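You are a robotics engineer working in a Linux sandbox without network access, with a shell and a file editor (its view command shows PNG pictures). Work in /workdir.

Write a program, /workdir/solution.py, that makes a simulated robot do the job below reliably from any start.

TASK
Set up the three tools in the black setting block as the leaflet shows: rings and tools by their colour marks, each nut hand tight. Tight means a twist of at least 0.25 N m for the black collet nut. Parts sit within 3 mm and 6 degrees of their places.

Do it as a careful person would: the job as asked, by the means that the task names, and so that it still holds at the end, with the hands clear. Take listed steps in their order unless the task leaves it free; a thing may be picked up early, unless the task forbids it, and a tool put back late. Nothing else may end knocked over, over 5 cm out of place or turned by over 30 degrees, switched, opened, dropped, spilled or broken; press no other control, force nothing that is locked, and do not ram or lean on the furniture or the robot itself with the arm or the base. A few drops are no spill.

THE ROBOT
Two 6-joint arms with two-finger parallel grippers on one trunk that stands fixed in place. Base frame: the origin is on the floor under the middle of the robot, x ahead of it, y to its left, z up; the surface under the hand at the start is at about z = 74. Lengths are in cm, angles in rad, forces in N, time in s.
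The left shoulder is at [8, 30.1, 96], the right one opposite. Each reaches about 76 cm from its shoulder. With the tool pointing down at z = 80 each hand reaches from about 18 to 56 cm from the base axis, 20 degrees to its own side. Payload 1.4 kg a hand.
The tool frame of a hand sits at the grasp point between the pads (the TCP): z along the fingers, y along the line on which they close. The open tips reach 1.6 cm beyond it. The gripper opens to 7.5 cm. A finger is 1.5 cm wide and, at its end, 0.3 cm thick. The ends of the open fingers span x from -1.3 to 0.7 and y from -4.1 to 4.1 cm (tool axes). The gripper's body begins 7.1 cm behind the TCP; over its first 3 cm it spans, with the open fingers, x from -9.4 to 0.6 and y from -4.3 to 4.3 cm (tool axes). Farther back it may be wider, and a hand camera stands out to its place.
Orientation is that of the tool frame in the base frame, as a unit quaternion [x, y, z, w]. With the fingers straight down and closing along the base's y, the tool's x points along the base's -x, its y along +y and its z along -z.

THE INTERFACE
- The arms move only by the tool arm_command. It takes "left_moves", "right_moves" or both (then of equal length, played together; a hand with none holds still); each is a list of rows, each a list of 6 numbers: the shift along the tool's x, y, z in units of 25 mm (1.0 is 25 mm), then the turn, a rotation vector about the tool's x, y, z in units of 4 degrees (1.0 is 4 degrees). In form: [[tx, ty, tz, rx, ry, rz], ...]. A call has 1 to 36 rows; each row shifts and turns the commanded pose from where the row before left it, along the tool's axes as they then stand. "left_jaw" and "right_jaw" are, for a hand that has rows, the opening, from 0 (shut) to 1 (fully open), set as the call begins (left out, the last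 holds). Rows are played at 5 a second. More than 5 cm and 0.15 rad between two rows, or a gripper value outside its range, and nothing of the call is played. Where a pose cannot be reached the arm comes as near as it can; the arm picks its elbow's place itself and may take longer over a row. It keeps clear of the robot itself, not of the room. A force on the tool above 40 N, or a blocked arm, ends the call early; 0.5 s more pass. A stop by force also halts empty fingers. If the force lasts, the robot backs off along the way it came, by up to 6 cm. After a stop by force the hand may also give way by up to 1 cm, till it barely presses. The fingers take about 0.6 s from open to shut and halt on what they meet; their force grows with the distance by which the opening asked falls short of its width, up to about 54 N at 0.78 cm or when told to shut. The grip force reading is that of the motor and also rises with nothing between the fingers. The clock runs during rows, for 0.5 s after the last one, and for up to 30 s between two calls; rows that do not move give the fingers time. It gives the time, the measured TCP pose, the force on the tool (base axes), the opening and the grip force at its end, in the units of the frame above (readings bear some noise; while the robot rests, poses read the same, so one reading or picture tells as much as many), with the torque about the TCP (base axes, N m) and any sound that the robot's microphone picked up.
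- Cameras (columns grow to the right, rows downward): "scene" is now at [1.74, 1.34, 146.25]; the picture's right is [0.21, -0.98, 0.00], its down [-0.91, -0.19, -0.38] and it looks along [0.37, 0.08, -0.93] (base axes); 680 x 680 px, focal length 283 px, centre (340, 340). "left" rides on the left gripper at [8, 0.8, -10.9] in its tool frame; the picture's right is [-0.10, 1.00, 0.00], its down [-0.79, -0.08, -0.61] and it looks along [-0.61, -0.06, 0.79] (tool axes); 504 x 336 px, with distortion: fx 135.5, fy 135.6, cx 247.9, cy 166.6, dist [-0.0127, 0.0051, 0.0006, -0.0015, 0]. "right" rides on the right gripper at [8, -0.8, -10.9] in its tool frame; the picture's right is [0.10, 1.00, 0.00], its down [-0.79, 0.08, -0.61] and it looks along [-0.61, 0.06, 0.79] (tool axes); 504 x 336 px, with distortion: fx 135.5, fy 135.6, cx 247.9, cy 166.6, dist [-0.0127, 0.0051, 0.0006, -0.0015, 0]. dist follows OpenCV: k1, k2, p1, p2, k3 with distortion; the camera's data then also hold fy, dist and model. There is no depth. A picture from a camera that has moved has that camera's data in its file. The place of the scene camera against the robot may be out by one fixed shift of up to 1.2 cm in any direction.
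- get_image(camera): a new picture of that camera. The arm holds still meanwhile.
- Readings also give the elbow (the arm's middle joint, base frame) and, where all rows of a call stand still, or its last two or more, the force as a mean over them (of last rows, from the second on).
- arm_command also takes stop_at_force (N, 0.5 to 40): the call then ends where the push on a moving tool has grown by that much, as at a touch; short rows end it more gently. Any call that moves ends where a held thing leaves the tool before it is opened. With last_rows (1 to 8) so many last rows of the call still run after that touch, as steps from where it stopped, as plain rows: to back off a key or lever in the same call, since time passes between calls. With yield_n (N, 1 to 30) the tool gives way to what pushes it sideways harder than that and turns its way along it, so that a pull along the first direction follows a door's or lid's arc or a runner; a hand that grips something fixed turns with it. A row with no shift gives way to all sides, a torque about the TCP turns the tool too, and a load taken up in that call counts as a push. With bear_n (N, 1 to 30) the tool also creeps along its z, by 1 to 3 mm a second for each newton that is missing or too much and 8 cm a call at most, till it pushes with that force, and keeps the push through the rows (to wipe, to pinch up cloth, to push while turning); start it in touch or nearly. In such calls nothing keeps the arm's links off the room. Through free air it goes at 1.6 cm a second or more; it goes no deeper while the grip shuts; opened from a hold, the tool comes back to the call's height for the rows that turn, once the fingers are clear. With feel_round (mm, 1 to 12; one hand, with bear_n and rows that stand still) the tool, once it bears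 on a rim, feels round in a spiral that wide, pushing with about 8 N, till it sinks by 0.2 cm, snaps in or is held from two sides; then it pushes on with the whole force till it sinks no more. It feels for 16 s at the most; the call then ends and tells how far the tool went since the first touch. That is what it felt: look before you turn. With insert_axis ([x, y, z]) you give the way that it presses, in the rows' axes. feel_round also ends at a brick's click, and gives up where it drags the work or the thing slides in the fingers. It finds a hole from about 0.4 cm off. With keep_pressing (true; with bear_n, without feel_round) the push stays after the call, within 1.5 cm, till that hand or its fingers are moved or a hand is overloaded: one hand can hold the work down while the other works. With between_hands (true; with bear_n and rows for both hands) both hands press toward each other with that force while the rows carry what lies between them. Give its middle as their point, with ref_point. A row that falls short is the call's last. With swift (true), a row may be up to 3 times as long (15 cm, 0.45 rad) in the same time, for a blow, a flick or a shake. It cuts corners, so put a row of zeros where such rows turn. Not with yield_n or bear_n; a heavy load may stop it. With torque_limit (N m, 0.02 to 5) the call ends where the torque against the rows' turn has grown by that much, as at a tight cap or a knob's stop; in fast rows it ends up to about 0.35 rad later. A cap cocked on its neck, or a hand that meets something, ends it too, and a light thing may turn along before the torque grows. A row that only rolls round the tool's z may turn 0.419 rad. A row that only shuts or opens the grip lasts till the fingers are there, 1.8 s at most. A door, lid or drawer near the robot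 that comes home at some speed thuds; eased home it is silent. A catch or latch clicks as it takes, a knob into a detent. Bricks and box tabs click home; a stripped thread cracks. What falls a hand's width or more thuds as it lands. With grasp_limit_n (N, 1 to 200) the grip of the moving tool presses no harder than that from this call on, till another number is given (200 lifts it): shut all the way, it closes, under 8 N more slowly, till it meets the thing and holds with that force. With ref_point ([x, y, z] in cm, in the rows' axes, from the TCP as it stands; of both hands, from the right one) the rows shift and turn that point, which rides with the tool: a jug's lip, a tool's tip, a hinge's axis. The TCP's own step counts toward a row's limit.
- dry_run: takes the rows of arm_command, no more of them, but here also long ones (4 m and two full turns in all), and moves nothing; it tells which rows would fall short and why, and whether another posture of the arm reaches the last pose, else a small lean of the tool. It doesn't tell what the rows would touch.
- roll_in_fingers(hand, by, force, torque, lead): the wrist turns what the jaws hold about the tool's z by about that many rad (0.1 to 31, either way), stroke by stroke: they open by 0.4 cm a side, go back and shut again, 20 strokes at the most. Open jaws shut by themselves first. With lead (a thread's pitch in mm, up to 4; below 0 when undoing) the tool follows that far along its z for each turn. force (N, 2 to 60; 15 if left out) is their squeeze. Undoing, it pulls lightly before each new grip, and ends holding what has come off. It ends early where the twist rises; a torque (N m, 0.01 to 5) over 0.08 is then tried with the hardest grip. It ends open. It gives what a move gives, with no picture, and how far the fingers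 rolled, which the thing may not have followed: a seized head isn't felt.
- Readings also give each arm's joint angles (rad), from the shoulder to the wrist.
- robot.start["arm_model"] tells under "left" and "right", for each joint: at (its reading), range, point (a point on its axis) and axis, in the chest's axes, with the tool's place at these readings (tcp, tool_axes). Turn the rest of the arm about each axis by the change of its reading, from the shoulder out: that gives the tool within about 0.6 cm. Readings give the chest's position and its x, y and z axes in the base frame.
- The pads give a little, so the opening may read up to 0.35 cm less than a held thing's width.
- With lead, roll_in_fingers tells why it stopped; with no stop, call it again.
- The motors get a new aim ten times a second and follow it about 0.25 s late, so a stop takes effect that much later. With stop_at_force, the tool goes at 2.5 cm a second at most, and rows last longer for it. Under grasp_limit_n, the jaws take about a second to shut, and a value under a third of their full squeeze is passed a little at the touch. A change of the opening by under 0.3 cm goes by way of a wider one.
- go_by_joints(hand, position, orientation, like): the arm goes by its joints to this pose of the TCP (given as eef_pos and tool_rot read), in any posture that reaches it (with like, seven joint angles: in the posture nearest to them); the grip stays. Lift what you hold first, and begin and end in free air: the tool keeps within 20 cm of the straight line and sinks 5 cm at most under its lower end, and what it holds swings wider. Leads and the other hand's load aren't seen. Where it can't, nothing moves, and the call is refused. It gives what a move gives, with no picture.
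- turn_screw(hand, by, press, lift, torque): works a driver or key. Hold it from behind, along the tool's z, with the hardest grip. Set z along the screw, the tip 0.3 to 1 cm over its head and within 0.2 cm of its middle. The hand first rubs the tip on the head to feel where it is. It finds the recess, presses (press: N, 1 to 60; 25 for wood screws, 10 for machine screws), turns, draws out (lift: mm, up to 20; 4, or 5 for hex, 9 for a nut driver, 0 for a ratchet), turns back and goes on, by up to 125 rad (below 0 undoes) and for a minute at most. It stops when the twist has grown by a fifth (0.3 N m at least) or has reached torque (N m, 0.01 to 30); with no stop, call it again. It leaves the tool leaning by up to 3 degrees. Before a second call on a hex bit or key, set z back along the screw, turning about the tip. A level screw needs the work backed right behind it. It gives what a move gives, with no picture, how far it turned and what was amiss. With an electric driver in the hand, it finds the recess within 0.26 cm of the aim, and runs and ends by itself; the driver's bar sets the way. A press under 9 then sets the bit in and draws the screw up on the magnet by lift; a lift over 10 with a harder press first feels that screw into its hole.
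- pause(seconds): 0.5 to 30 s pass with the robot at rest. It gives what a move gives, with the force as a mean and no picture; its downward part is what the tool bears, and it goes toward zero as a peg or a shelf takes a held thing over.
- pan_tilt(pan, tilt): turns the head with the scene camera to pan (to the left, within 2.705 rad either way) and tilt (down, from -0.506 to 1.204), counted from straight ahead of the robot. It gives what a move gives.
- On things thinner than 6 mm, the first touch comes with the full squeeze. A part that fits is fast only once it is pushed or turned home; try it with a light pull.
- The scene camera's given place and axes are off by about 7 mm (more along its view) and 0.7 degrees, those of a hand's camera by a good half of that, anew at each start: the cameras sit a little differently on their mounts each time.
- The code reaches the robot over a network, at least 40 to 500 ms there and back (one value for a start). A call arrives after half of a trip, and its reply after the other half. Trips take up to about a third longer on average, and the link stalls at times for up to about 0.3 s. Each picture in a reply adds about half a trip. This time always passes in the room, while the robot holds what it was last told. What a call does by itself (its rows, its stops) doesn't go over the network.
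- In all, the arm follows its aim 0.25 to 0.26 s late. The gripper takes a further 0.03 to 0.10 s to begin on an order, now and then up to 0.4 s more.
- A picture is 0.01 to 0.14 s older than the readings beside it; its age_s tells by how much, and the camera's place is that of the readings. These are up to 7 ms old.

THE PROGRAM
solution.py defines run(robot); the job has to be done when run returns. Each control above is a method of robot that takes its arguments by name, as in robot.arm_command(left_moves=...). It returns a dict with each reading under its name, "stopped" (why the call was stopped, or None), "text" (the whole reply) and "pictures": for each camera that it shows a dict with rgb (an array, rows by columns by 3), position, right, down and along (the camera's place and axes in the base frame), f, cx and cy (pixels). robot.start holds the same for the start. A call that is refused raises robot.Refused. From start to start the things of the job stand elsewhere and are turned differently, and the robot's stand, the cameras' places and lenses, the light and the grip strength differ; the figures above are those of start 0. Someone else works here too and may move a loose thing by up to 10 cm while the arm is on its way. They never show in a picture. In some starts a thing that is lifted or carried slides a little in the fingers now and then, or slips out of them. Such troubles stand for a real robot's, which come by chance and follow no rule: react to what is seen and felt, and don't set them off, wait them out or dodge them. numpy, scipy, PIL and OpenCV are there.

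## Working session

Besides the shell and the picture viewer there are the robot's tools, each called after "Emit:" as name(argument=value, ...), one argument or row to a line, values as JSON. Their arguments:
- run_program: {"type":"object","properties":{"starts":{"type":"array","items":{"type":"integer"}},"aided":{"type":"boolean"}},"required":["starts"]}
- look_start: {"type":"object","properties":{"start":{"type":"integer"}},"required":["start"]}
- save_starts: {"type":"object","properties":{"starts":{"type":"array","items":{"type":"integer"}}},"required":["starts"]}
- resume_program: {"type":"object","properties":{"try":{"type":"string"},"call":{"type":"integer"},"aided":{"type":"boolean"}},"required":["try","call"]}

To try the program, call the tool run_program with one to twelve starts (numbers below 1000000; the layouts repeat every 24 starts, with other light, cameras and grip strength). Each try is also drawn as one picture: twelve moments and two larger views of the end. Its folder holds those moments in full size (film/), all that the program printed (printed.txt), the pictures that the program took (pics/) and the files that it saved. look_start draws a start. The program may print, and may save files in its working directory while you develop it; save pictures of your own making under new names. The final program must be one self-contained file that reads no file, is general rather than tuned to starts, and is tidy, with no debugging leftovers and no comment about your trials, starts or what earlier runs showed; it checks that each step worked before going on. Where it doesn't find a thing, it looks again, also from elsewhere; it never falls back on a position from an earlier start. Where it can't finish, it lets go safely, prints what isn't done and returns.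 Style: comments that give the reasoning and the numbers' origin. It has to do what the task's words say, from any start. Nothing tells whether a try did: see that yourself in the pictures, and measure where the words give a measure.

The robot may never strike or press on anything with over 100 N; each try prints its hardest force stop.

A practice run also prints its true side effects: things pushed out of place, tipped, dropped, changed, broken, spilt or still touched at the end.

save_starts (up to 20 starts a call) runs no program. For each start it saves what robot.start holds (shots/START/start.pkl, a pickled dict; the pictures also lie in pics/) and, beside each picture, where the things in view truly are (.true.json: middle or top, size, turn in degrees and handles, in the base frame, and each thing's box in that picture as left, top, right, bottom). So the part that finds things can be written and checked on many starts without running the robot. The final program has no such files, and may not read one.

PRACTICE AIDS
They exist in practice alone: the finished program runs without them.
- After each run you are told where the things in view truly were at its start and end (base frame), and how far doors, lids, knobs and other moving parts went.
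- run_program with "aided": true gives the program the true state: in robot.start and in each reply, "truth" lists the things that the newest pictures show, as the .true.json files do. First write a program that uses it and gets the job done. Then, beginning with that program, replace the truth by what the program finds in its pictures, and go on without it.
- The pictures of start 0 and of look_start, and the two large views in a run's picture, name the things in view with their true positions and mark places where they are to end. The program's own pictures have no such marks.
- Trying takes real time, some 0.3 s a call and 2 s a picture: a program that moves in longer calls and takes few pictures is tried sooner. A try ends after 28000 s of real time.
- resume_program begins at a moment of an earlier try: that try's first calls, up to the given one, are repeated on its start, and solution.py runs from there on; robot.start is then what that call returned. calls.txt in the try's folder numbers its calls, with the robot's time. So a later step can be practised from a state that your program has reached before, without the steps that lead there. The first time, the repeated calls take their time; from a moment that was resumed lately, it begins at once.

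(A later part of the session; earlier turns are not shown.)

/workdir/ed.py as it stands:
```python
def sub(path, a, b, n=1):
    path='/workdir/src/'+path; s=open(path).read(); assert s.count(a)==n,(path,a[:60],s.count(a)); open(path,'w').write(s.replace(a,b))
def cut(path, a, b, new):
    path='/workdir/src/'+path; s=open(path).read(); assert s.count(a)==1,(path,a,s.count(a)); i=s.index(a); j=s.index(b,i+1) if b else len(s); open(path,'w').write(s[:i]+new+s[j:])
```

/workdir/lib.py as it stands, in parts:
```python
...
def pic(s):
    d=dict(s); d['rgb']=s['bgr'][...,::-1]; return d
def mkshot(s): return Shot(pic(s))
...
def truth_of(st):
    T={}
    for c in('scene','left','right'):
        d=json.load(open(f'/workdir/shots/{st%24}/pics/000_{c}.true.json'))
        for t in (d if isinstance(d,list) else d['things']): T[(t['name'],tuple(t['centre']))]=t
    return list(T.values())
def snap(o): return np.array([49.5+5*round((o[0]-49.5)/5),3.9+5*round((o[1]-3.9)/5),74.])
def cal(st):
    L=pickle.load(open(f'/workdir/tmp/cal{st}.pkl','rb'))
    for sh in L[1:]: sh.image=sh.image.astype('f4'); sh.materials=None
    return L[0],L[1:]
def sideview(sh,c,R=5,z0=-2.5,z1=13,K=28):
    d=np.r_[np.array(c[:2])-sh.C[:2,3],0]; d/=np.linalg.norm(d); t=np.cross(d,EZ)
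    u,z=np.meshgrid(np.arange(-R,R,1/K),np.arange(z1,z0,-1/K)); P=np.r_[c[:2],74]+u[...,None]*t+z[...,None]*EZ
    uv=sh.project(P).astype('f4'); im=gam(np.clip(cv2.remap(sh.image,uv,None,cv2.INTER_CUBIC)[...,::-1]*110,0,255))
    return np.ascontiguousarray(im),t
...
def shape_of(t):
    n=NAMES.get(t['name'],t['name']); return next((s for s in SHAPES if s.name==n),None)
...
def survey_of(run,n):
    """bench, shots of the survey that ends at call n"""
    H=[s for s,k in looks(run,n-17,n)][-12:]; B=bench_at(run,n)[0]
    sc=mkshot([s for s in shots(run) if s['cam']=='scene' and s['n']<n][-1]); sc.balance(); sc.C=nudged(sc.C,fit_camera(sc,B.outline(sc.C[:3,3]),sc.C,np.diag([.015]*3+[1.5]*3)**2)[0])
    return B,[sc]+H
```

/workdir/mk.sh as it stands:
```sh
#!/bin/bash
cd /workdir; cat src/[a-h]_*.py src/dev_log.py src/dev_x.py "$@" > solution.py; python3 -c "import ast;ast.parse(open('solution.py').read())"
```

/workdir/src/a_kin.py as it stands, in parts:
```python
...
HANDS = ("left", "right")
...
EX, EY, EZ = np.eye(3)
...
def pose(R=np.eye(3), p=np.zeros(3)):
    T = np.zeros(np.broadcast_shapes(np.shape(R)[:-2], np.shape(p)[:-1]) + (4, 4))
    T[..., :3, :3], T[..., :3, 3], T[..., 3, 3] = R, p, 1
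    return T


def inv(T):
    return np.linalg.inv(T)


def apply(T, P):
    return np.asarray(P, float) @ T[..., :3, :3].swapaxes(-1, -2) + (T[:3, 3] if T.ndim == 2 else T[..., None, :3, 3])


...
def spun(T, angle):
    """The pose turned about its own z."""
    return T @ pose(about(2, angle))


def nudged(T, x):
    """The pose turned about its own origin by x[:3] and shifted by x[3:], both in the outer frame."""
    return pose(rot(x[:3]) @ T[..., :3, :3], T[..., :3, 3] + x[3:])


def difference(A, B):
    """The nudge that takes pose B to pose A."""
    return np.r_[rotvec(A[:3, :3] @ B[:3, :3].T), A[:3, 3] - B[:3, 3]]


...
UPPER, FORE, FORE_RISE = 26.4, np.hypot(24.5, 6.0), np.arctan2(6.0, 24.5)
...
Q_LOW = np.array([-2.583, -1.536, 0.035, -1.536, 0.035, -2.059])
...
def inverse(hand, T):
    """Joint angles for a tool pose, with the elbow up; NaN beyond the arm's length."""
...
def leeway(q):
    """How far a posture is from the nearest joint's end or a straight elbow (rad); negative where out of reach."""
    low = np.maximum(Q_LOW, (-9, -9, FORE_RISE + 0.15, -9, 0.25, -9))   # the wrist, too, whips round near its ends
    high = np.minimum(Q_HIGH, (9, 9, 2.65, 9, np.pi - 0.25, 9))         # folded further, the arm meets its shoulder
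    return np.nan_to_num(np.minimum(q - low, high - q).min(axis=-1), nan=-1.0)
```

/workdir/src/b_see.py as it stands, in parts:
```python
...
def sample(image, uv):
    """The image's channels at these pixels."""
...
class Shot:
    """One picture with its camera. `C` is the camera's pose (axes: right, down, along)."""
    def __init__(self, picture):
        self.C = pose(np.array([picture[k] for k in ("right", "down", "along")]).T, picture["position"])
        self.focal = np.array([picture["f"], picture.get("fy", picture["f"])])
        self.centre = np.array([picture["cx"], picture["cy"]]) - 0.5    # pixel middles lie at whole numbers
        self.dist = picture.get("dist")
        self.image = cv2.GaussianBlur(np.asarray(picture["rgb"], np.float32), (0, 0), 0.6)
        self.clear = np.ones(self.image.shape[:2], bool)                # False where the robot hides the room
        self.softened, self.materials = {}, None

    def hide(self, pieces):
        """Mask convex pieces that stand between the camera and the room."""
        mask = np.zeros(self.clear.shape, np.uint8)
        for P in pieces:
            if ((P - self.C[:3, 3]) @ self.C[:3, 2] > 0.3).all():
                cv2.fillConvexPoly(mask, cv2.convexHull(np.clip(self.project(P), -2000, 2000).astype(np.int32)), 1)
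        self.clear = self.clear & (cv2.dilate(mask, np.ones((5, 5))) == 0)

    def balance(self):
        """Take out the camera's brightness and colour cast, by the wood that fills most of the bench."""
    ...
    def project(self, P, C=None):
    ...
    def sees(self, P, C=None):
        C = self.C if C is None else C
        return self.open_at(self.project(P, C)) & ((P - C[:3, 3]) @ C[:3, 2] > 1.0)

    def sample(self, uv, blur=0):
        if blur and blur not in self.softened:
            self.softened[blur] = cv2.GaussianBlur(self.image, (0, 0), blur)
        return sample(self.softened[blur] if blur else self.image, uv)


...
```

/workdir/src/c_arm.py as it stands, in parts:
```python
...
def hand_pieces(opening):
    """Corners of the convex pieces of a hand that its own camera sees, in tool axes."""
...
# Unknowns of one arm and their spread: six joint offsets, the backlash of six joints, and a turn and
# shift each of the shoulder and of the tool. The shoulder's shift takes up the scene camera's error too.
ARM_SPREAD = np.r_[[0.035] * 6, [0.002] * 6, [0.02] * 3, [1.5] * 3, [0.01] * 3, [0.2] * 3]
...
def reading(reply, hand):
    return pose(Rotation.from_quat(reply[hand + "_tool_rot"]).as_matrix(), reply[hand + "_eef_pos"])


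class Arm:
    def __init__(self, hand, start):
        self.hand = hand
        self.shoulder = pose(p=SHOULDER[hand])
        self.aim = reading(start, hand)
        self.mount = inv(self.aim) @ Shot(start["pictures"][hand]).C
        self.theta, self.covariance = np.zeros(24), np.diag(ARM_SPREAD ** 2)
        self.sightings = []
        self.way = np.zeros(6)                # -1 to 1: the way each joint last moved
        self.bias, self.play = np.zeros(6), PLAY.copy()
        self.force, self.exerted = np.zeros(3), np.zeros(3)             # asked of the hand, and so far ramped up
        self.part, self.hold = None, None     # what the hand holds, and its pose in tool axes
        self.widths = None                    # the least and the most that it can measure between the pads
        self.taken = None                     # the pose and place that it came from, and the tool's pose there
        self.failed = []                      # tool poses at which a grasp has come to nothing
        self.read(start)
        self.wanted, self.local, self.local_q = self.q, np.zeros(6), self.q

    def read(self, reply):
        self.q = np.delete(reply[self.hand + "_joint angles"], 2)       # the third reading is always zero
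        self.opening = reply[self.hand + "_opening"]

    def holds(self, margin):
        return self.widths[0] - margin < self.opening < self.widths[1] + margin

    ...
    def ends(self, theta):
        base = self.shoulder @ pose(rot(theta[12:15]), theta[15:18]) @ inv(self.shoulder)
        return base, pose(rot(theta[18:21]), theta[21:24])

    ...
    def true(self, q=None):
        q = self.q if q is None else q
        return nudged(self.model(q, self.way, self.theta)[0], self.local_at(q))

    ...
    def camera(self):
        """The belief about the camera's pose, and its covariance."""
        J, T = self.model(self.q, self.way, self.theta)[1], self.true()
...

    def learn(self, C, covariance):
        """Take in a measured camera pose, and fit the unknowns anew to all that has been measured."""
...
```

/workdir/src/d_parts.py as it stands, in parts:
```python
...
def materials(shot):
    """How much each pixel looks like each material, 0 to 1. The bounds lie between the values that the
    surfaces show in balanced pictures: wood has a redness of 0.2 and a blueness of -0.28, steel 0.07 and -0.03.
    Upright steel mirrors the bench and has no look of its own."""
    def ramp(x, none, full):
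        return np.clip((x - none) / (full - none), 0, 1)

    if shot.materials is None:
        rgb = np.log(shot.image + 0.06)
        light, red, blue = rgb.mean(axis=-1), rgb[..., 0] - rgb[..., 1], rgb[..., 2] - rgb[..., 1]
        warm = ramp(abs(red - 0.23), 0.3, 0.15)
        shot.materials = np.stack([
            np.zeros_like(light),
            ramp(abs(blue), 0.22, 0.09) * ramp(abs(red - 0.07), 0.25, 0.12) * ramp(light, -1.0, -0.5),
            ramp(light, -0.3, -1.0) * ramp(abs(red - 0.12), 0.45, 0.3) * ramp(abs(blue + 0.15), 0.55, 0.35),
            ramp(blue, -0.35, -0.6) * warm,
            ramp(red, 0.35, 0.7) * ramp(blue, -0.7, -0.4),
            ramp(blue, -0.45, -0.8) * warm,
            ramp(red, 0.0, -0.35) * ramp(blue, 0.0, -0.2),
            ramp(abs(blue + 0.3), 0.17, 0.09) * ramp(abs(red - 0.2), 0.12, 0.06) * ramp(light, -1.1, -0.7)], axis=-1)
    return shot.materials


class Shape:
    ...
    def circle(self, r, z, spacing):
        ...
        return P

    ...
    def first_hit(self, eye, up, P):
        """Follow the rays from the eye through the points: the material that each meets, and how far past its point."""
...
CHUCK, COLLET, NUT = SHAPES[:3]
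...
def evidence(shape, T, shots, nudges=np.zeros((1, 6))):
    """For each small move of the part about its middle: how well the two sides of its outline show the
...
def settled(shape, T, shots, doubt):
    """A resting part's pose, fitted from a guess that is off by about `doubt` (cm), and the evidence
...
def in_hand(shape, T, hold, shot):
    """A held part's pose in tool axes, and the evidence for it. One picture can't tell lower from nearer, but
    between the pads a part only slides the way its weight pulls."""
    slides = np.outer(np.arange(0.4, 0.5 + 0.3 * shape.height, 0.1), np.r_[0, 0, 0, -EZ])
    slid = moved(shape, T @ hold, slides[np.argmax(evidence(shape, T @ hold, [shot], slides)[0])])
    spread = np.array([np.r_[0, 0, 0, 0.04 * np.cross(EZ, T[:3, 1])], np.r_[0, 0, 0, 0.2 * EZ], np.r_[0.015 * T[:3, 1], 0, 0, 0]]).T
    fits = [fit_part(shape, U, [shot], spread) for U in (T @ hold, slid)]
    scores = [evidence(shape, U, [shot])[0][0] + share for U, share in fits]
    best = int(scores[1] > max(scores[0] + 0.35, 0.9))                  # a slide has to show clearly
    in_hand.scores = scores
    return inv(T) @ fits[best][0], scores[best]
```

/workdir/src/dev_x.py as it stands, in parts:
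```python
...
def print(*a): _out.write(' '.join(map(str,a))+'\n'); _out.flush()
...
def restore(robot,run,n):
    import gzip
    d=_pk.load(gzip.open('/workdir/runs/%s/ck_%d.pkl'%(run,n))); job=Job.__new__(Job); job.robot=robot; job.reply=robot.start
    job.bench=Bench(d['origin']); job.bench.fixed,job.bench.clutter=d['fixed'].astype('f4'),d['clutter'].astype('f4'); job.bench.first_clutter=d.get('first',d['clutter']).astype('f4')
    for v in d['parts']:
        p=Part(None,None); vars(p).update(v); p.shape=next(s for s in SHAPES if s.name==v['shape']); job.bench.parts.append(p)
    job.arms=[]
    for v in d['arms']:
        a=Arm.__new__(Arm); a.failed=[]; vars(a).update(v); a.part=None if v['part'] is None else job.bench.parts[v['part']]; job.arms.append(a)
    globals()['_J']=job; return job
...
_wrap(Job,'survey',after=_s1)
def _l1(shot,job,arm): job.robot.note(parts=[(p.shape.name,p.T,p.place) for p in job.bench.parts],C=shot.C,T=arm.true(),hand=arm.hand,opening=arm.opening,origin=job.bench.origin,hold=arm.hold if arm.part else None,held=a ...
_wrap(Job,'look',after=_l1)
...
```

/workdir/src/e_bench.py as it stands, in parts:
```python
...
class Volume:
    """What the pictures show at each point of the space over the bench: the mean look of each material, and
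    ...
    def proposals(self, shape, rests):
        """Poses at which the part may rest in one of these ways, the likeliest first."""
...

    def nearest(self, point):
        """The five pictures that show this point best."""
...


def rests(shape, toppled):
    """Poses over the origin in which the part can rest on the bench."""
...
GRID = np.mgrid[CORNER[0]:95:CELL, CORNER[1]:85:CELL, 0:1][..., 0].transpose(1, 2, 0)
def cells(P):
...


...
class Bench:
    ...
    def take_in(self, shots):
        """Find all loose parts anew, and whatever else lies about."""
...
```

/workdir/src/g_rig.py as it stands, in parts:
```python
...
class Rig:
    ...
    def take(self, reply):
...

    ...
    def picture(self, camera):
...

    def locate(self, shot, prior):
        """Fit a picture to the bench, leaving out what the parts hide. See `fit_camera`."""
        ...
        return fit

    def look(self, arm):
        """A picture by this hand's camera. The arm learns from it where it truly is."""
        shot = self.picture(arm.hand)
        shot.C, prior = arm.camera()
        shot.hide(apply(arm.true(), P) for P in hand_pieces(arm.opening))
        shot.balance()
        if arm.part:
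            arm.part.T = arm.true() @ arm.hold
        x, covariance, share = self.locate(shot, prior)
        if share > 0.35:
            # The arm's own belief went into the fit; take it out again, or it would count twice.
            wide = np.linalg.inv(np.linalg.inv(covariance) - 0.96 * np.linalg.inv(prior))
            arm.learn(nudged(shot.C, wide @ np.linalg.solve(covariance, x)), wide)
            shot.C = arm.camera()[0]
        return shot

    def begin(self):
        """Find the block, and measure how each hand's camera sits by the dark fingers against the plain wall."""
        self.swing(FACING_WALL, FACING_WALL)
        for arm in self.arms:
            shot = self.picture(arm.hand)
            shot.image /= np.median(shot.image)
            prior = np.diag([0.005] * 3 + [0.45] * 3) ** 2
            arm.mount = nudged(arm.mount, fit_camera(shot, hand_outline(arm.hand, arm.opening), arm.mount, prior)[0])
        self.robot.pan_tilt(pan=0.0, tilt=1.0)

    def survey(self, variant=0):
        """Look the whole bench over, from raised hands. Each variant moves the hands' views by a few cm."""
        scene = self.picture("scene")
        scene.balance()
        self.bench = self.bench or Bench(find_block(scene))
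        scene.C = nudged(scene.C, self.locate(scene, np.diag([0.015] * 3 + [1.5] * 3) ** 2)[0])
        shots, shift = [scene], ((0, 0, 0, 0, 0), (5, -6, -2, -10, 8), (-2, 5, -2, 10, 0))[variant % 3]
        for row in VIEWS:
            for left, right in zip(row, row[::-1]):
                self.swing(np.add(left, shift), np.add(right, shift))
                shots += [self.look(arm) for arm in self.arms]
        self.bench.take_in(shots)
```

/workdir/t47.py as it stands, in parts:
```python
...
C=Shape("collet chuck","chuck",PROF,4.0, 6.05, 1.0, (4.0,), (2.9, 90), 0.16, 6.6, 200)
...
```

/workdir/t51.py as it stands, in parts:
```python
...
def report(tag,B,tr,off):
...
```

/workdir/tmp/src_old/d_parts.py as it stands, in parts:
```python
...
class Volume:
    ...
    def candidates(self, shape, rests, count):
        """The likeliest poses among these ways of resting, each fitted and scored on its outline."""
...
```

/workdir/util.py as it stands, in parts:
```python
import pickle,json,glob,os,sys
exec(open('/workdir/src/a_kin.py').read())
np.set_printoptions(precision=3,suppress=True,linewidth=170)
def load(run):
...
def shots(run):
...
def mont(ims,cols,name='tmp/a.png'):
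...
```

```bash
cd /workdir && cat mock.py; cat brief.sh seg.sh ed.py; ls runs 2>/dev/null | tail -20; ls
```

```text
"""offline logic test: ideal arms, stubbed perception.  mock.py [-v] [-x extra.py] layouts..."""
import sys,os,time,io,contextlib,traceback
os.environ['OMP_NUM_THREADS']=os.environ['OPENBLAS_NUM_THREADS']='1'
exec(open('/workdir/lib.py').read())
def bench_of(k):
    f=f'/workdir/tmp/bench{k}.pkl'
    if not os.path.exists(f):
        d=pickle.load(open(f'/workdir/shots/{k}/start.pkl','rb')); sc=Shot(d['pictures']['scene']); sc.balance(); o=find_block(sc); B=Bench(o); B.fixed=B.furniture([sc]); so=snap(o)
        fx=np.roll(B.fixed,np.round((so-o)[:2]/CELL).astype(int),(0,1)); pickle.dump((so,fx,0*fx),open(f,'wb'))
    o,f,c=pickle.load(open(f,'rb')); B=Bench(snap(o)); B.fixed,B.clutter=np.maximum(f,30.*(GRID[...,0]<14.5)*(abs(GRID[...,1])<22)),c
    B.parts=[Part(shape_of(t),pose_of(t)) for t in truth_of(k) if shape_of(t)]
    return B
class Mock:
    class Refused(Exception): pass
    def __init__(s,k,event=None):
        s.W=bench_of(k); s.start=pickle.load(open(f'/workdir/shots/{k}/start.pkl','rb')); s.event=event; s.n=0
        s.T={h:reading(s.start,h) for h in HANDS}; s.op={h:7.5 for h in HANDS}; s.held={h:None for h in HANDS}; s.t=0.; s.Mz={h:0 for h in HANDS}; s.worst={}; s.lifts=0
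        for h in HANDS: s.start[h+'_joint angles']=np.insert(inverse(h,s.T[h]),2,0)
    def reply(s,stopped=None):
        r=dict(stopped=stopped,time=s.t,text='')
        for h in HANDS:
            r.update({h+'_eef_pos':s.T[h][:3,3],h+'_tool_rot':Rotation.from_matrix(s.T[h][:3,:3]).as_quat(),h+'_joint angles':np.insert(inverse(h,s.T[h]),2,0),h+'_opening':s.op[h],h+'_ft_torque':[0,0,s.Mz[h]],h+'_wrist_force':[0,0,0],h+'_grip_force':0})
        return r
    def pan_tilt(s,**k): return s.reply()
    def go_by_joints(s,hand,position,orientation,like): s.T[hand]=pose(Rotation.from_quat(orientation).as_matrix(),position); return s.reply()
    def jaw(s,h,w):
        T=s.T[h]
        if s.held[h] and w>s.op[h]:
            p,hold=s.held[h]; s.held[h]=None; s.Mz[h]=0
            if not p.place:
                c=[c for c in COLOURS if np.linalg.norm(p.T[:2,3]-s.W.seat(p.shape,c)[:2,3])<.4]
                up=p.T[2,2]>.98
                if c and up: p.place=c[0]; assert abs(p.T[2,3]-74-p.shape.seat)<.7,('height',p.shape.name,p.T[2,3]); p.T=s.W.seat(p.shape,c[0]); p.home=True
                elif up or p.T[2,2]<-.98: assert apply(p.T,p.shape.skin)[:,2].min()<74.5,('dropped',p.shape.name); p.T=raised(p.T,74-apply(p.T,p.shape.skin)[:,2].min())
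                else: assert apply(p.T,p.shape.skin)[:,2].min()<74.7,('dropped',p.shape.name)
        if not s.held[h] and w<s.op[h]:
            for p in sorted(s.W.parts,key=lambda p:-p.shape.width if p.shape is not CHUCK or not p.place else 0):
                P=apply(inv(T)@p.T,p.shape.skin); P=P[(P[:,2]>-2)&(P[:,2]<1.5)&(P[:,0]<.6)&(P[:,0]>-1.5)&(abs(P[:,1])<s.op[h]/2)]
                if len(P) and np.ptp(P[:,1])>w and not(p.place and p.shape.step=='ring' and T[2,3]>84):
                    s.held[h]=(p,inv(T)@p.T); s.op[h]=np.ptp(P[:,1])-.1; s.lifts+=1
                    if p.shape is not NUT or not p.place: p.place=None; p.home=False
                    return
        if not s.held[h]: s.op[h]=w
    def arm_command(s,**k):
        s.n+=1; hs=[h for h in HANDS if h+'_moves' in k]; n=len(k[hs[0]+'_moves']); assert 0<n<=36; s.t+=n*.2+.7; stop=None
        for h in hs:
            if h+'_jaw' in k: s.jaw(h,7.5*k[h+'_jaw'])
        for h in hs:
            p=s.held[h] and s.held[h][0]; Ts=[]
            for row in np.array(k[h+'_moves']):
                d=pose(rot(np.radians(4*row[3:])),2.5*row[:3]); assert np.linalg.norm(row[:3])<=2 and np.linalg.norm(row[3:])*np.radians(4)<=.15
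                T0=s.T[h]; s.T[h]=T0@d; q=inverse(h,s.T[h]); assert np.all(q>Q_LOW-1e-6) and np.all(q<Q_HIGH+1e-6),('reach',q); Ts.append(s.T[h])
                if p and p.shape is NUT and p.place:
                    p.turned-=difference(s.T[h],T0)[2]; s.Mz[h]=max(p.turned-THREAD-1,0)*2.6; p.T=shifted(s.W.seat(NUT,p.place),-(.2+.6*min(p.turned/THREAD,1))*EZ)
                    if s.Mz[h]>k.get('torque_limit',9): stop='torque'; break
                elif p:
                    p.T=s.T[h]@s.held[h][1]
                    if s.event and s.event(s,h,p): s.held[h]=None; s.op[h]=0.; stop='the held thing left the tool'; break
            Ts=np.array(Ts); near=[x for x in s.W.parts if x is p or np.linalg.norm(x.T[:2,3]-Ts[:,:2,3],axis=1).min()<1.8 and x.place]
            if Ts[:,2,3].min()<104:
                sp=s.W.space(near); g=sp.gap(Ts,hand_balls(h,s.op[h])).min(); s.worst['hand']=min(s.worst.get('hand',(9,)),(round(float(g),1),s.n))
                J=chain(h,inverse(h,Ts))[0]; L=np.concatenate([J[2]+(J[3]-J[2])*u for u in (.3,.6,.8,1)]); g=sp.gap(pose(p=L),np.array([[0,0,0,4.5]])).min(); s.worst['arm']=min(s.worst.get('arm',(9,)),(round(float(g),1),s.n))
        return s.reply(stop)
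    def note(s,**k): pass
class Fake: pass
def _look(job,arm):
    if arm.part: arm.part.T=arm.true()@arm.hold
    f=Fake(); f.arm=arm; return f
def _survey(job,variant=0):
    W=job.robot.W
    if not job.bench: job.bench=Bench(W.origin); job.bench.fixed,job.bench.clutter=W.fixed,W.clutter
    for row in VIEWS:
        for l,r in zip(row,row[::-1]): job.swing(l,r)
    job.bench.parts=[p for p in job.bench.parts if p.place]+[Part(p.shape,p.T.copy()) for p in W.parts if not p.place]
def settled(shape,T,shots,doubt):
    p=min((p for p in M.W.parts if p.shape is shape),key=lambda p:np.linalg.norm(p.T[:3,3]-T[:3,3]))
    if np.linalg.norm(p.T[:3,3]-T[:3,3])>1: return T,0.
    return (p.T.copy() if shape is CHUCK else pose(T[:3,:3],p.T[:3,3])),1.
def in_hand(shape,T,hold,shot): return hold,2.
def standing(shape,seat,shots): return 0.,float(any(p.shape is shape and np.linalg.norm(p.T[:3,3]-seat[:3,3])<1 for p in M.W.parts))
Rig.look=_look; Rig.survey=_survey; Rig.begin=lambda job:job.swing(FACING_WALL,FACING_WALL)
Arm.feel_friction=lambda a:setattr(a,'wanted',a.q)
PLAY=PLAY*0; STIFFNESS=STIFFNESS*1e6
if os.path.exists('/workdir/mock_more.py'): exec(open('/workdir/mock_more.py').read())
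def trial(k,event=None,verbose=False):
    global M
    M=Mock(k,event); t0=time.time(); out=io.StringIO()
    with contextlib.redirect_stdout(sys.stdout if verbose else out):
        try: run(M)
        except Exception: print(traceback.format_exc()[-700:])
    ok=all(p.done for p in M.W.parts) and all(p.turned>THREAD for p in M.W.parts if p.shape is NUT)
    print(k,'OK' if ok else 'FAIL','%d calls %d grips sim %.0f cpu %.0f'%(M.n,M.lifts,M.t,time.time()-t0),M.worst,out.getvalue().replace('All three tools are set up.\n','').strip().replace('\n',' | ')[-900:],flush=True)
    return ok
if __name__=='__main__':
    for k in map(int,sys.argv[1:] or range(24)): trial(k)
#!/bin/bash
# brief.sh run... : the notable lines of a run's log
for r in "$@"; do echo "== $r"; grep -a "Looking\|Not done\|Withdrawing\|##\|Error\|END\|replan\|NOTE\|lacking \['\|lying \[(" /workdir/runs/$r/out.txt | sed 's/; the commanded pose.*//' | cut -c1-${W:-170} | head -${H:-14}; done
#!/bin/bash
# seg.sh run from to : log lines of these calls
awk -v a=$2 -v b=$3 '($1+0>=a && $1+0<=b)' /workdir/runs/$1/out.txt | sed 's/  */ /g; s/\[ /[/g; s/ \]/]/g' | cut -c1-${W:-170} | head -${H:-60}
def sub(path, a, b, n=1):
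    path='/workdir/src/'+path; s=open(path).read(); assert s.count(a)==n,(path,a[:60],s.count(a)); open(path,'w').write(s.replace(a,b))
def cut(path, a, b, new):
    path='/workdir/src/'+path; s=open(path).read(); assert s.count(a)==1,(path,a,s.count(a)); i=s.index(a); j=s.index(b,i+1) if b else len(s); open(path,'w').write(s[:i]+new+s[j:])
023_start88
023_start94
025_start100
025_start102
025_start105
025_start98
026_start120
026_start123
026_start128
026_start131
027_start150
027_start153
027_start154
027_start156
027_start157
027_start158
027_start159
027_start161
028_start159
029_start159
ba.py
brief.sh
crop.py
ed.py
fing.py
kin.py
lib.py
mk.sh
mock.py
mont.py
old
pics
runs
seg.sh
shots
solution.py
src
start0
t.py
t10.py
t11.py
t12.py
t13.py
t14.py
t15.py
t16.py
t17.py
t18.py
t19.py
t2.py
t20.py
t21.py
t22.py
t23.py
t24.py
t25.py
t26.py
t27.py
t28.py
t29.py
t3.py
t30.py
t31.py
t32.py
t33.py
t34.py
t35.py
t36.py
t37.py
t38.py
t39.py
t4.py
t40.py
t41.py
t42.py
t43.py
t44.py
t45.py
t46.py
t47.py
t48.py
t49.py
t5.py
t50.py
t51.py
t52.py
t53.py
t54.py
t55.py
t56.py
t57.py
t58.py
t59.py
t6.py
t60.py
t7.py
t8.py
t9.py
tmp
tr.py
util.py
```

```bash
cd /workdir && python3 - <<'E'
from util import *
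L=load('027_start161')
for n,name,k,r in L:
    if name=='get_image': print(r.keys(), r.get('text')); print({a:b for a,b in list(r['pictures'].values())[0].items()}); break
E
grep -ah "locate share 0.[0-3]" runs/02[3-7]*/out.txt | wc -l; for r in runs/02[3-7]*; do echo $r $(grep -a "locate share 0.[0-3]" $r/out.txt | awk '{print $1":"$5}' | tr '\n' ' ' | cut -c1-150); done; cat t54.py | head -40
```

```text
dict_keys(['stopped', 'taken', 'truth', 'pictures']) None
{'position': array([ 34.05,  43.43, 109.58]), 'right': array([-0.397,  0.913,  0.092]), 'down': array([-0.275, -0.215,  0.937]), 'along': array([0.875, 0.347, 0.337]), 'f': 135.5, 'cx': 247.9, 'cy': 166.6, 'fy': 135.6, 'dist': array([-0.013,  0.005,  0.001, -0.002,  0.   ]), 'model': 'radial', 'age_s': 0.042}
21
runs/023_start72
runs/023_start73
runs/023_start77
runs/023_start79 77:0.00 126:0.38 178:0.00
runs/023_start80
runs/023_start84
runs/023_start88 197:0.26 226:0.08
runs/023_start94
runs/025_start100
runs/025_start102
runs/025_start105
runs/025_start98 104:0.00
runs/026_start120
runs/026_start123
runs/026_start128
runs/026_start131
runs/027_start150 73:0.00
runs/027_start153
runs/027_start154 507:0.27
runs/027_start156 831:0.25 948:0.39
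runs/027_start157
runs/027_start158
runs/027_start159 16:0.17 101:0.30 193:0.35 214:0.10 256:0.33 319:0.14 340:0.09 351:0.00 353:0.00 390:0.35 411:0.15
runs/027_start161
from lib import *
B,S=survey_of('027_start159',23); off=snap(B.origin)-B.origin; print(B.origin,snap(B.origin))
off=np.array([59.4,3.9,74])-B.origin
c=np.array([68.3,8.3,74])-off; V=Volume(S)
P=V.proposals(CHUCK,rests(CHUCK,False)); print([(i,T[:2,3]) for i,T in enumerate(P) if np.linalg.norm(T[:3,3]-c)<4],len(P), B.fixed[cells(c)])
N=V.nearest(c+5*EZ); T=spun(pose(p=c),np.radians(-95))
print(settled(CHUCK,T,N,.45)[1],[round(evidence(CHUCK,T,[s])[0][0],2) for s in N])
mont([sideview(s,c,K=20)[0] for s in N]+[cv2.resize((B.fixed*9).astype('u1')[100:200,170:290][::-1,::-1],None,fx=3,fy=3,interpolation=0)[...,None].repeat(3,2)],6)
print([(p.shape.name,p.T[:2,3]+off[:2]) for p in B.parts])
print([S.index(s) for s in N]); 
for s in N[:1]+S[:1]: print(s.C[:3,3], fit_camera(s,B.outline(s.C[:3,3]),s.C,np.diag([.015]*3+[1.5]*3)**2)[::2])
mont([show(N[0],B.outline(N[0].C[:3,3]),Z=2)[:700,:1100] if N[0] is not S[0] else show(S[0],B.outline(S[0].C[:3,3]),Z=2)[300:900,200:1200]],1)
```

```bash
cd /workdir && cp -r src old/src_029 && python3 - <<'E'
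from ed import *
sub('a_kin.py','''    """How far a posture is from the nearest joint's end or a straight elbow (rad); negative where out of reach."""
    low = np.maximum(Q_LOW, (-9, -9, FORE_RISE + 0.15, -9, 0.25, -9))   # the wrist, too, whips round near its ends
''','''    """How far a posture is from the nearest joint's end (rad); negative where out of reach. With the elbow
    within 0.4 rad of straight the arm sways, and the wrist whips round near its ends."""
    low = np.maximum(Q_LOW, (-9, -9, FORE_RISE + 0.38, -9, 0.25, -9))
''')
sub('d_parts.py','''    in_hand.scores = scores
''','')
sub('c_arm.py','''        self.mount = inv(self.aim) @ Shot(start["pictures"][hand]).C
''','''        self.mount = self.given_mount = inv(self.aim) @ Shot(start["pictures"][hand]).C
''')
sub('c_arm.py','''    def holds(self, margin):''','''    def read_off(self, shot):
        """The arm may creep on by a few mm after a call. A picture's given pose tells the readings of its own time."""
        q = inverse(self.hand, shot.C @ inv(self.given_mount))
        self.q = q if np.abs(q - self.q).max() < 0.1 else self.q

    def holds(self, margin):''')
cut('g_rig.py','''    def look(self, arm):''','''    def begin(self):''','''    def look(self, arm, again=True):
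        """A picture by this hand's camera. The arm learns from it where it truly is."""
        shot = self.picture(arm.hand)
        arm.read_off(shot)
        shot.C, prior = arm.camera()
        shot.hide(apply(arm.true(), P) for P in hand_pieces(arm.opening))
        shot.balance()
        if arm.part:
            arm.part.T = arm.true() @ arm.hold
        x, covariance, share = self.locate(shot, prior)
        shot.located = share > 0.35
        if shot.located:
            # The arm's own belief went into the fit; take it out again, or it would count twice.
            wide = np.linalg.inv(np.linalg.inv(covariance) - 0.96 * np.linalg.inv(prior))
            arm.learn(nudged(shot.C, wide @ np.linalg.solve(covariance, x)), wide)
            shot.C = arm.camera()[0]
        elif again:                           # the hand may still be swaying, which the readings don't show
            self.take(self.robot.pause(seconds=2.0))
            return self.look(arm, again=False)
        return shot

''')
sub('g_rig.py','''                shots += [self.look(arm) for arm in self.arms]
''','''                shots += [shot for shot in map(self.look, self.arms) if shot.located]
''')
sub('b_see.py','''        self.softened, self.materials = {}, None
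''','''        self.softened, self.materials, self.located = {}, None, False
''')
sub('dev_x.py','''def _l1(shot,job,arm): job''','''def _l1(shot,job,arm,again=True): job''')
sub('dev_x.py','''a=Arm.__new__(Arm); a.failed=[]; vars(a).update(v);''','''a=Arm.__new__(Arm); a.failed=[]; a.given_mount=v['mount']; vars(a).update(v);''')
E
cat > t61.py <<'E'
from lib import *
# how well does the picture's own pose give the joint readings?
run='027_start161'; S=shots(run); start=dict(load(run)[0][3]); start['pictures']={s['cam']:pic(s) for s in S[:3]}
arms={h:Arm(h,start) for h in HANDS}; D=[]
for s in S[4:]:
    if s['cam']=='scene': continue
    a=arms[s['cam']]; a.read(s['last']); q0=a.q; T0=reading(s['last'],a.hand); sh=mkshot(s); a.read_off(sh)
    D.append(np.r_[np.degrees(a.q-q0),np.degrees(inverse(a.hand,T0)-q0), np.linalg.norm(difference(sh.C@inv(a.given_mount),T0)[3:])])
D=np.array(D); print(np.median(abs(D),0)); print(abs(D).max(0)); print(D.mean(0))
E
python3 t61.py
```

```text
[0.034 0.147 0.223 0.102 0.044 0.041 0.027 0.051 0.073 0.057 0.046 0.048 0.083]
[0.318 0.727 1.544 0.729 0.187 0.391 0.106 0.234 0.413 0.383 0.167 0.167 0.536]
[ 0.012  0.09  -0.139  0.108  0.019 -0.031 -0.002 -0.001  0.004 -0.013  0.001  0.     0.091]
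```

```bash
cd /workdir && cat > t62.py <<'E'
from lib import *
B,S=survey_of('027_start159',23); off=snap(B.origin)-B.origin
c=np.array([68.3,8.3,74])-off; V=Volume(S)
P=V.proposals(CHUCK,rests(CHUCK,False)); print([(i,T[:2,3]) for i,T in enumerate(P) if np.linalg.norm(T[:3,3]-c)<4],len(P), B.fixed[cells(c)])
N=V.nearest(c+5*EZ); T=spun(pose(p=c),np.radians(-95))
print(settled(CHUCK,T,N,.45)[1],[round(evidence(CHUCK,T,[s])[0][0],2) for s in N],[S.index(s) for s in N])
ims=[sideview(s,c,K=22)[0] for s in N]
def mat(sh,k):
    d=np.r_[np.array(c[:2])-sh.C[:2,3],0]; d/=np.linalg.norm(d); t=np.cross(d,EZ); K=22
    u,z=np.meshgrid(np.arange(-5,5,1/K),np.arange(13,-2.5,-1/K)); P=np.r_[c[:2],74]+u[...,None]*t+z[...,None]*EZ
    m=sample(materials(sh),sh.project(P)); return (np.dstack([m[...,1],m[...,7],m[...,2]])*255).astype('u1')
mont(ims+[mat(s,1) for s in N],5)
for s in N:
    for nm,p in (('nose',c+(-1.4,0,9.77)),('shoulder',c+(-1.8,0,8.1)),('flange',c+(-2.5,0,5.78)),('bore',c+(0,0,9.7)),('paper',c+(8,0,9))):
        rgb=np.log(s.sample(s.project(p[None]))[0]+.06); print(nm,'%.2f %.2f %.2f'%(rgb.mean(),rgb[0]-rgb[1],rgb[2]-rgb[1]),end=' | ')
    print()
E
python3 t62.py
```

```text
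[(46, array([71.,  8.]))] 159 0.0
0.8320596411798693 [np.float64(0.01), np.float64(0.16), np.float64(0.15), np.float64(0.17), np.float64(0.1)] [7, 9, 12, 0, 10]
nose 0.47 0.08 -0.07 | shoulder 0.48 0.09 -0.07 | flange 0.45 0.09 -0.07 | bore 0.46 0.08 -0.06 | paper -0.07 0.08 -0.06 | 
nose -0.04 0.06 -0.05 | shoulder 0.49 0.07 -0.06 | flange 0.18 0.05 -0.05 | bore -0.71 0.07 -0.04 | paper 0.66 0.08 -0.08 | 
nose -0.15 0.06 -0.02 | shoulder 0.29 0.06 -0.03 | flange 0.02 0.05 -0.03 | bore -0.81 0.07 -0.03 | paper 0.39 0.08 -0.07 | 
nose 0.29 0.06 -0.04 | shoulder 0.66 0.07 -0.06 | flange -0.05 0.04 -0.03 | bore -0.49 0.04 -0.02 | paper 0.43 0.07 -0.07 | 
nose -0.15 0.07 -0.04 | shoulder 0.05 0.06 -0.04 | flange -0.06 0.06 -0.02 | bore -0.45 0.07 -0.04 | paper 0.64 0.08 -0.08 | 
```

View /workdir/tmp/a.png

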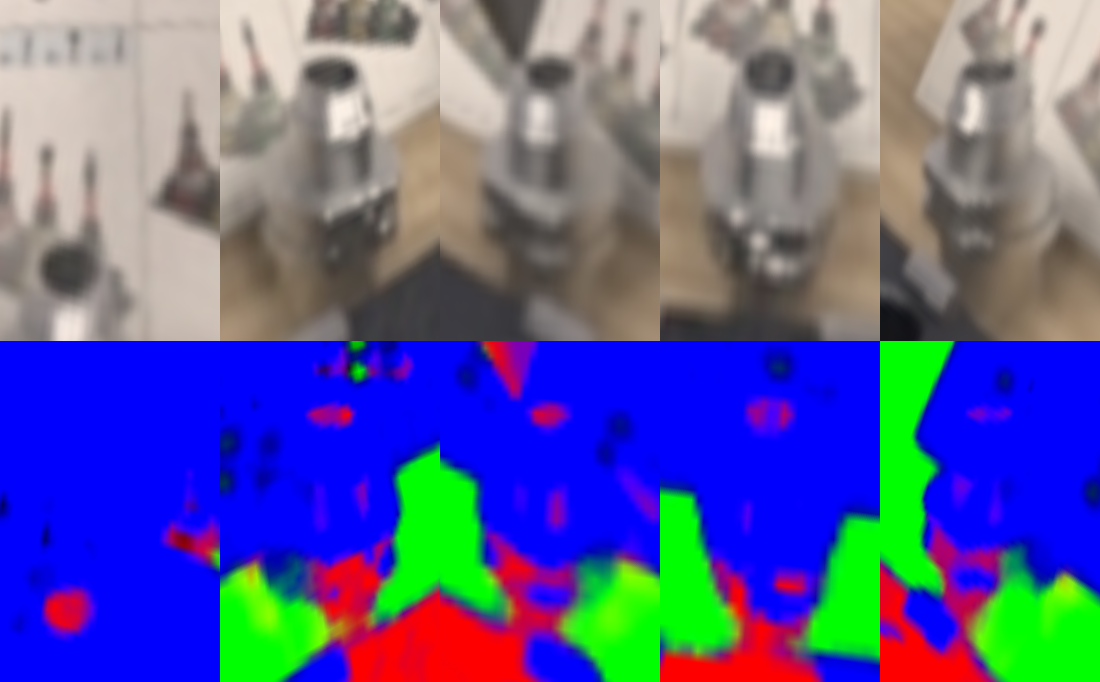

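```bash
cd /workdir && cat t51.py; cat > t63.py <<'E'
from lib import *
import gzip
def first_survey(run):
    n=min(int(os.path.basename(f)[3:-4]) for f in glob.glob(f'/workdir/runs/{run}/ck_*.pkl')); return survey_of(run,n)
import os
for run in sorted(os.listdir('runs')):
    if run[:3] not in('023','025','026','027'): continue
    try: B,S=first_survey(run)
    except Exception as e: print(run,e); continue
    G=[];Pp=[];C=[];D=[]
    for p in B.parts:
        if p.shape not in (CHUCK,COLLET): continue
        for s in S:
            if np.linalg.norm(p.middle-s.C[:3,3])/s.focal[0]>.3: continue
            P=np.vstack([CHUCK.circle(2.4,5.78,.5)]) if p.shape is CHUCK else COLLET.circle(.85,3.38,.3)
            m,d=p.shape.first_hit(apply(inv(p.T),s.C[:3,3]),EZ,P); P=apply(p.T,P[abs(d)<.2]); P=P[s.sees(P)]
            if len(P): (G if p.shape is CHUCK else C).append(np.log(s.sample(s.project(P))+.06).mean(-1))
            if p.shape is CHUCK:
                P=apply(p.T,np.array([[0,0,9.7]]))
                if s.sees(P)[0]: D.append(np.log(s.sample(s.project(P))+.06).mean(-1))
    x,y=np.nonzero((B.fixed>5.6)&(B.fixed<12)&(abs(GRID[...,1])<40)&(GRID[...,0]>50)); P=GRID[x,y]+(74+B.fixed[x,y]-.5)[:,None]*EZ
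    for s in S:
        Q=P[s.sees(P)]
        if len(Q)>20: Pp.append(np.percentile(np.log(s.sample(s.project(Q))+.06).mean(-1),70))
    f=lambda L:np.percentile(np.concatenate(L),[10,50,90]).round(2)
    print(run,'flange',f(G),'collet',f(C),'bore',f(D),'paper',np.percentile(Pp,[10,50,90]).round(2))
E
python3 t63.py
```

```text
"""take_in on calibrated surveys: cal N.. | top N.."""
import sys,time
exec(open('lib.py').read())
np.set_printoptions(precision=2,suppress=True,linewidth=200)
def report(tag,B,tr,off):
    bad=[]; E=[]; tr=[t for t in tr if shape_of(t) and t['centre'][2]>70]; used=set()
    for p in B.parts:
        m=apply(p.T,p.shape.height/2*EZ)+off; L=[(np.linalg.norm(t['centre']-m),i) for i,t in enumerate(tr) if shape_of(t) is p.shape]; d,i=min(L,default=(99,0)); t=tr[i]
        tilt=np.degrees(np.arccos(p.T[2,2]))
        if d>.8 or abs(tilt-t['tilt'])>15: bad.append('%s at %s tilt %.0f off %.1f'%(p.shape.name,m[:2],tilt,d))
        else: E.append(d); used.add(i)
    bad+=['missed %s tilt %d'%(t['name'],t['tilt']) for i,t in enumerate(tr) if i not in used]
    print(tag,len(B.parts),'max err %.2f'%max(E),bad,flush=True)
if sys.argv[1]=='cal':
    for st in map(int,sys.argv[2:]):
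        o,S=cal(st); B=Bench(o); t0=time.time(); B.take_in(S); report('%d %.0fs'%(st,time.time()-t0),B,truth_of(st),snap(o)-o)
else:
    D=pickle.load(open('tmp/top.pkl','rb')); ims=[]
    import gzip
    for idx in map(int,sys.argv[2:]):
        run,S,tr,origin,fixed,off=D[idx]
        for s in S: s.image=s.image.astype('f4'); s.materials=None; s.softened={}
        ck=pickle.load(gzip.open(sorted(glob.glob('runs/%s/ck_*.pkl'%run),key=lambda f:int(f.split('_')[-1][:-4]))[0]))
        B=Bench(origin); B.fixed=fixed.astype('f4'); B.first_clutter=ck['clutter'].astype('f4'); t0=time.time(); B.take_in(S); report('%d %.0fs'%(idx,time.time()-t0),B,tr,off)
        h=B.heights(B.parts); im=np.dstack([B.fixed>0,h>0,B.clutter>0])[20:200,30:400].astype('u1')*200; ims.append(im[::-1,::-1])
        for s in S: s.materials=None; s.image=None
    cv2.imwrite('tmp/c%s.png'%sys.argv[2],cv2.resize(np.vstack([np.hstack(ims[i:i+2]) for i in range(0,len(ims)-1,2)]),None,fx=1.8,fy=1.8,interpolation=0))
023_start72 'first'
023_start73 'first'
023_start77 'first'
023_start79 'first'
023_start80 'first'
023_start84 'first'
023_start88 'first'
023_start94 'first'
025_start100 'first'
025_start102 'first'
025_start105 'first'
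025_start98 'first'
026_start120 flange [-0.1  -0.04  0.06] collet [-0.24 -0.12  0.05] bore [-0.88 -0.71 -0.4 ] paper [0.14 0.55 0.62]
026_start123 flange [-0.25 -0.05  0.11] collet [-0.18 -0.05  0.16] bore [-1.04 -0.74 -0.63] paper [0.48 0.54 0.6 ]
026_start128 flange [-0.32 -0.05  0.17] collet [-0.2  -0.07  0.04] bore [-1.09 -0.78 -0.64] paper [0.47 0.54 0.7 ]
026_start131 flange [-0.18  0.02  0.13] collet [-0.29 -0.12  0.04] bore [-0.89 -0.72 -0.61] paper [0.52 0.55 0.65]
027_start150 flange [-0.31 -0.03  0.18] collet [-0.46 -0.13  0.01] bore [-0.94 -0.83 -0.42] paper [0.46 0.55 0.6 ]
027_start153 flange [-0.2  -0.    0.22] collet [-0.16 -0.01  0.1 ] bore [-0.96 -0.72 -0.41] paper [0.52 0.6  0.64]
027_start154 flange [-0.12 -0.    0.14] collet [-0.21 -0.06  0.12] bore [-0.77 -0.64 -0.44] paper [0.49 0.58 0.61]
027_start156 flange [-0.27  0.01  0.09] collet [-0.26 -0.12  0.02] bore [-0.89 -0.73 -0.6 ] paper [0.54 0.59 0.64]
027_start157 flange [-0.18 -0.01  0.11] collet [-0.31 -0.06  0.03] bore [-0.9  -0.68 -0.57] paper [0.54 0.59 0.69]
027_start158 flange [-0.15 -0.02  0.18] collet [-0.27 -0.04  0.14] bore [-0.89 -0.67 -0.64] paper [0.49 0.56 0.72]
027_start159 flange [-0.54 -0.04  0.06] collet [-0.45 -0.1   0.05] bore [-1.06 -0.69 -0.52] paper [0.54 0.61 0.66]
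027_start161 flange [-0.17 -0.06  0.14] collet [-0.27 -0.11  0.17] bore [-0.96 -0.71 -0.6 ] paper [0.45 0.52 0.65]
```

```bash
cd /workdir && cat > t64.py <<'E'
"""first surveys: ratings of true and false candidates.  t64.py a|b"""
import sys,time,os
os.environ['OMP_NUM_THREADS']=os.environ['OPENBLAS_NUM_THREADS']='1'
exec(open('lib.py').read()); cv2.setNumThreads(1)
exec(open('t51.py').read().split("if sys.argv")[0].split("\n",3)[3])
log=[]; _c=Bench.candidates
def cand(B,V,shape,toppled):
    r=_c(B,V,shape,toppled); log.append((shape,r)); return r
Bench.candidates=cand
def sets():
    if sys.argv[1]=='a':
        for st in range(24,36):
            o,S=cal(st); yield st,o,S
    else:
        for run in sorted(os.listdir('runs')):
            if run[:3] in('026','027'):
                n=min(int(os.path.basename(f)[3:-4]) for f in glob.glob(f'/workdir/runs/{run}/ck_*.pkl')); B,S=survey_of(run,n)
                if '159' in run: del S[7]
                yield int(run.split('start')[1]),B.origin,S
for st,o,S in sets():
    log.clear(); B=Bench(o); B.take_in(S); tr=truth_of(st); off=snap(o)-o; txt=''
    for shape in (CHUCK,COLLET):
        r=[x for s,L in log if s is shape for x in L]; good=[min(np.linalg.norm((t['centre']-off-T[:3,3])[:2]) for t in tr if shape_of(t) is shape)<1 for _,T in r]
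        txt+=' %s %.2f/%.2f'%(shape.step,min([x[0] for x,g in zip(r,good) if g],default=0),max([x[0] for x,g in zip(r,good) if not g],default=0))
    report('%d%s'%(st,txt),B,tr,off)
E
(python3 t64.py a > tmp/a0.txt & python3 t64.py b > tmp/b0.txt; wait)
python3 - <<'E'
from ed import *
sub('d_parts.py','''ramp(abs(red - 0.07), 0.25, 0.12) * ramp(light, -1.0, -0.5),''','''ramp(abs(red - 0.07), 0.25, 0.12) * ramp(light, -1.0, -0.5)
            * ramp(light, 0.5, 0.25),''')
sub('d_parts.py','''steel 0.07 and -0.03.
    Upright steel''','''steel 0.07 and -0.03,
    and paper differs from steel only by its lightness of 0.55. Upright steel''')
E
(python3 t64.py a > tmp/a1.txt & python3 t64.py b > tmp/b1.txt; wait); paste -d'|' <(cat tmp/a0.txt tmp/b0.txt | cut -c1-110) <(cat tmp/a1.txt tmp/b1.txt| cut -c1-110) | sed 's/max err//g; s/chuck //g; s/collet //g'
```

```text
24 2.80/0.00 1.35/0.00 15  0.17 []|24 2.63/0.00 1.29/0.00 15  0.17 []
25 2.38/0.00 1.84/0.00 15  0.11 []|25 2.01/0.00 1.84/0.00 15  0.11 []
26 1.87/0.00 1.20/0.00 15  0.17 []|26 2.03/0.00 1.17/0.00 15  0.17 []
27 2.68/0.00 1.23/0.00 15  0.15 []|27 2.48/0.00 1.20/0.00 15  0.15 []
28 2.17/0.00 0.92/0.00 15  0.18 []|28 2.44/0.00 0.94/0.00 15  0.18 []
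29 2.74/0.00 1.25/0.89 15  0.14 []|29 2.60/0.00 1.25/0.89 15  0.14 []
30 2.98/0.00 1.95/0.00 15  0.19 []|30 2.81/0.00 1.95/0.00 15  0.19 []
31 2.56/0.00 1.34/1.08 15  0.15 []|31 2.19/0.00 1.34/1.08 15  0.15 []
32 2.51/0.00 1.77/0.00 15  0.18 []|32 2.31/0.00 1.74/0.00 15  0.18 []
33 2.64/0.00 1.39/0.00 15  0.13 []|33 2.39/0.00 1.36/0.00 15  0.13 []
34 1.88/0.00 1.36/0.00 15  0.18 []|34 1.99/0.00 1.34/0.00 15  0.18 []
35 1.82/0.53 1.51/0.00 15  0.12 []|35 2.05/0.51 1.47/0.00 15  0.12 []
120 2.74/0.00 1.19/0.00 15  0.19 []|120 2.58/0.00 1.19/0.00 15  0.17 []
123 3.15/0.00 1.62/0.00 15  0.14 []|123 2.89/0.00 1.58/0.00 15  0.14 []
128 1.48/0.00 1.46/0.66 15  0.20 []|128 1.30/0.00 1.46/0.66 15  0.20 []
131 2.02/0.00 1.44/0.00 15  0.14 []|131 2.20/0.00 1.41/0.00 15  0.14 []
150 1.84/0.00 1.68/0.00 15  0.22 []|150 2.01/0.00 1.67/0.00 15  0.22 []
153 2.89/0.00 1.63/0.91 15  0.16 []|153 2.70/0.00 1.58/0.91 15  0.16 []
154 1.28/0.00 1.40/0.78 15  0.21 []|154 1.47/0.00 1.39/0.78 15  0.21 []
156 2.81/0.85 1.39/0.00 15  0.12 []|156 2.53/0.85 1.38/0.00 15  0.12 []
157 2.12/0.00 1.93/0.00 15  0.30 []|157 2.35/0.00 1.93/0.00 15  0.30 []
158 3.03/0.00 1.36/0.82 15  0.13 []|158 2.63/0.00 1.34/0.82 15  0.13 []
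159 2.58/0.00 1.48/0.55 14  0.15 ['missed bare tilt 0']|159 1.47/0.00 1.48/0.55 15  0.15 []
161 3.12/0.00 1.29/0.00 15  0.13 []|161 2.83/0.00 1.23/0.00 15  0.13 []
```

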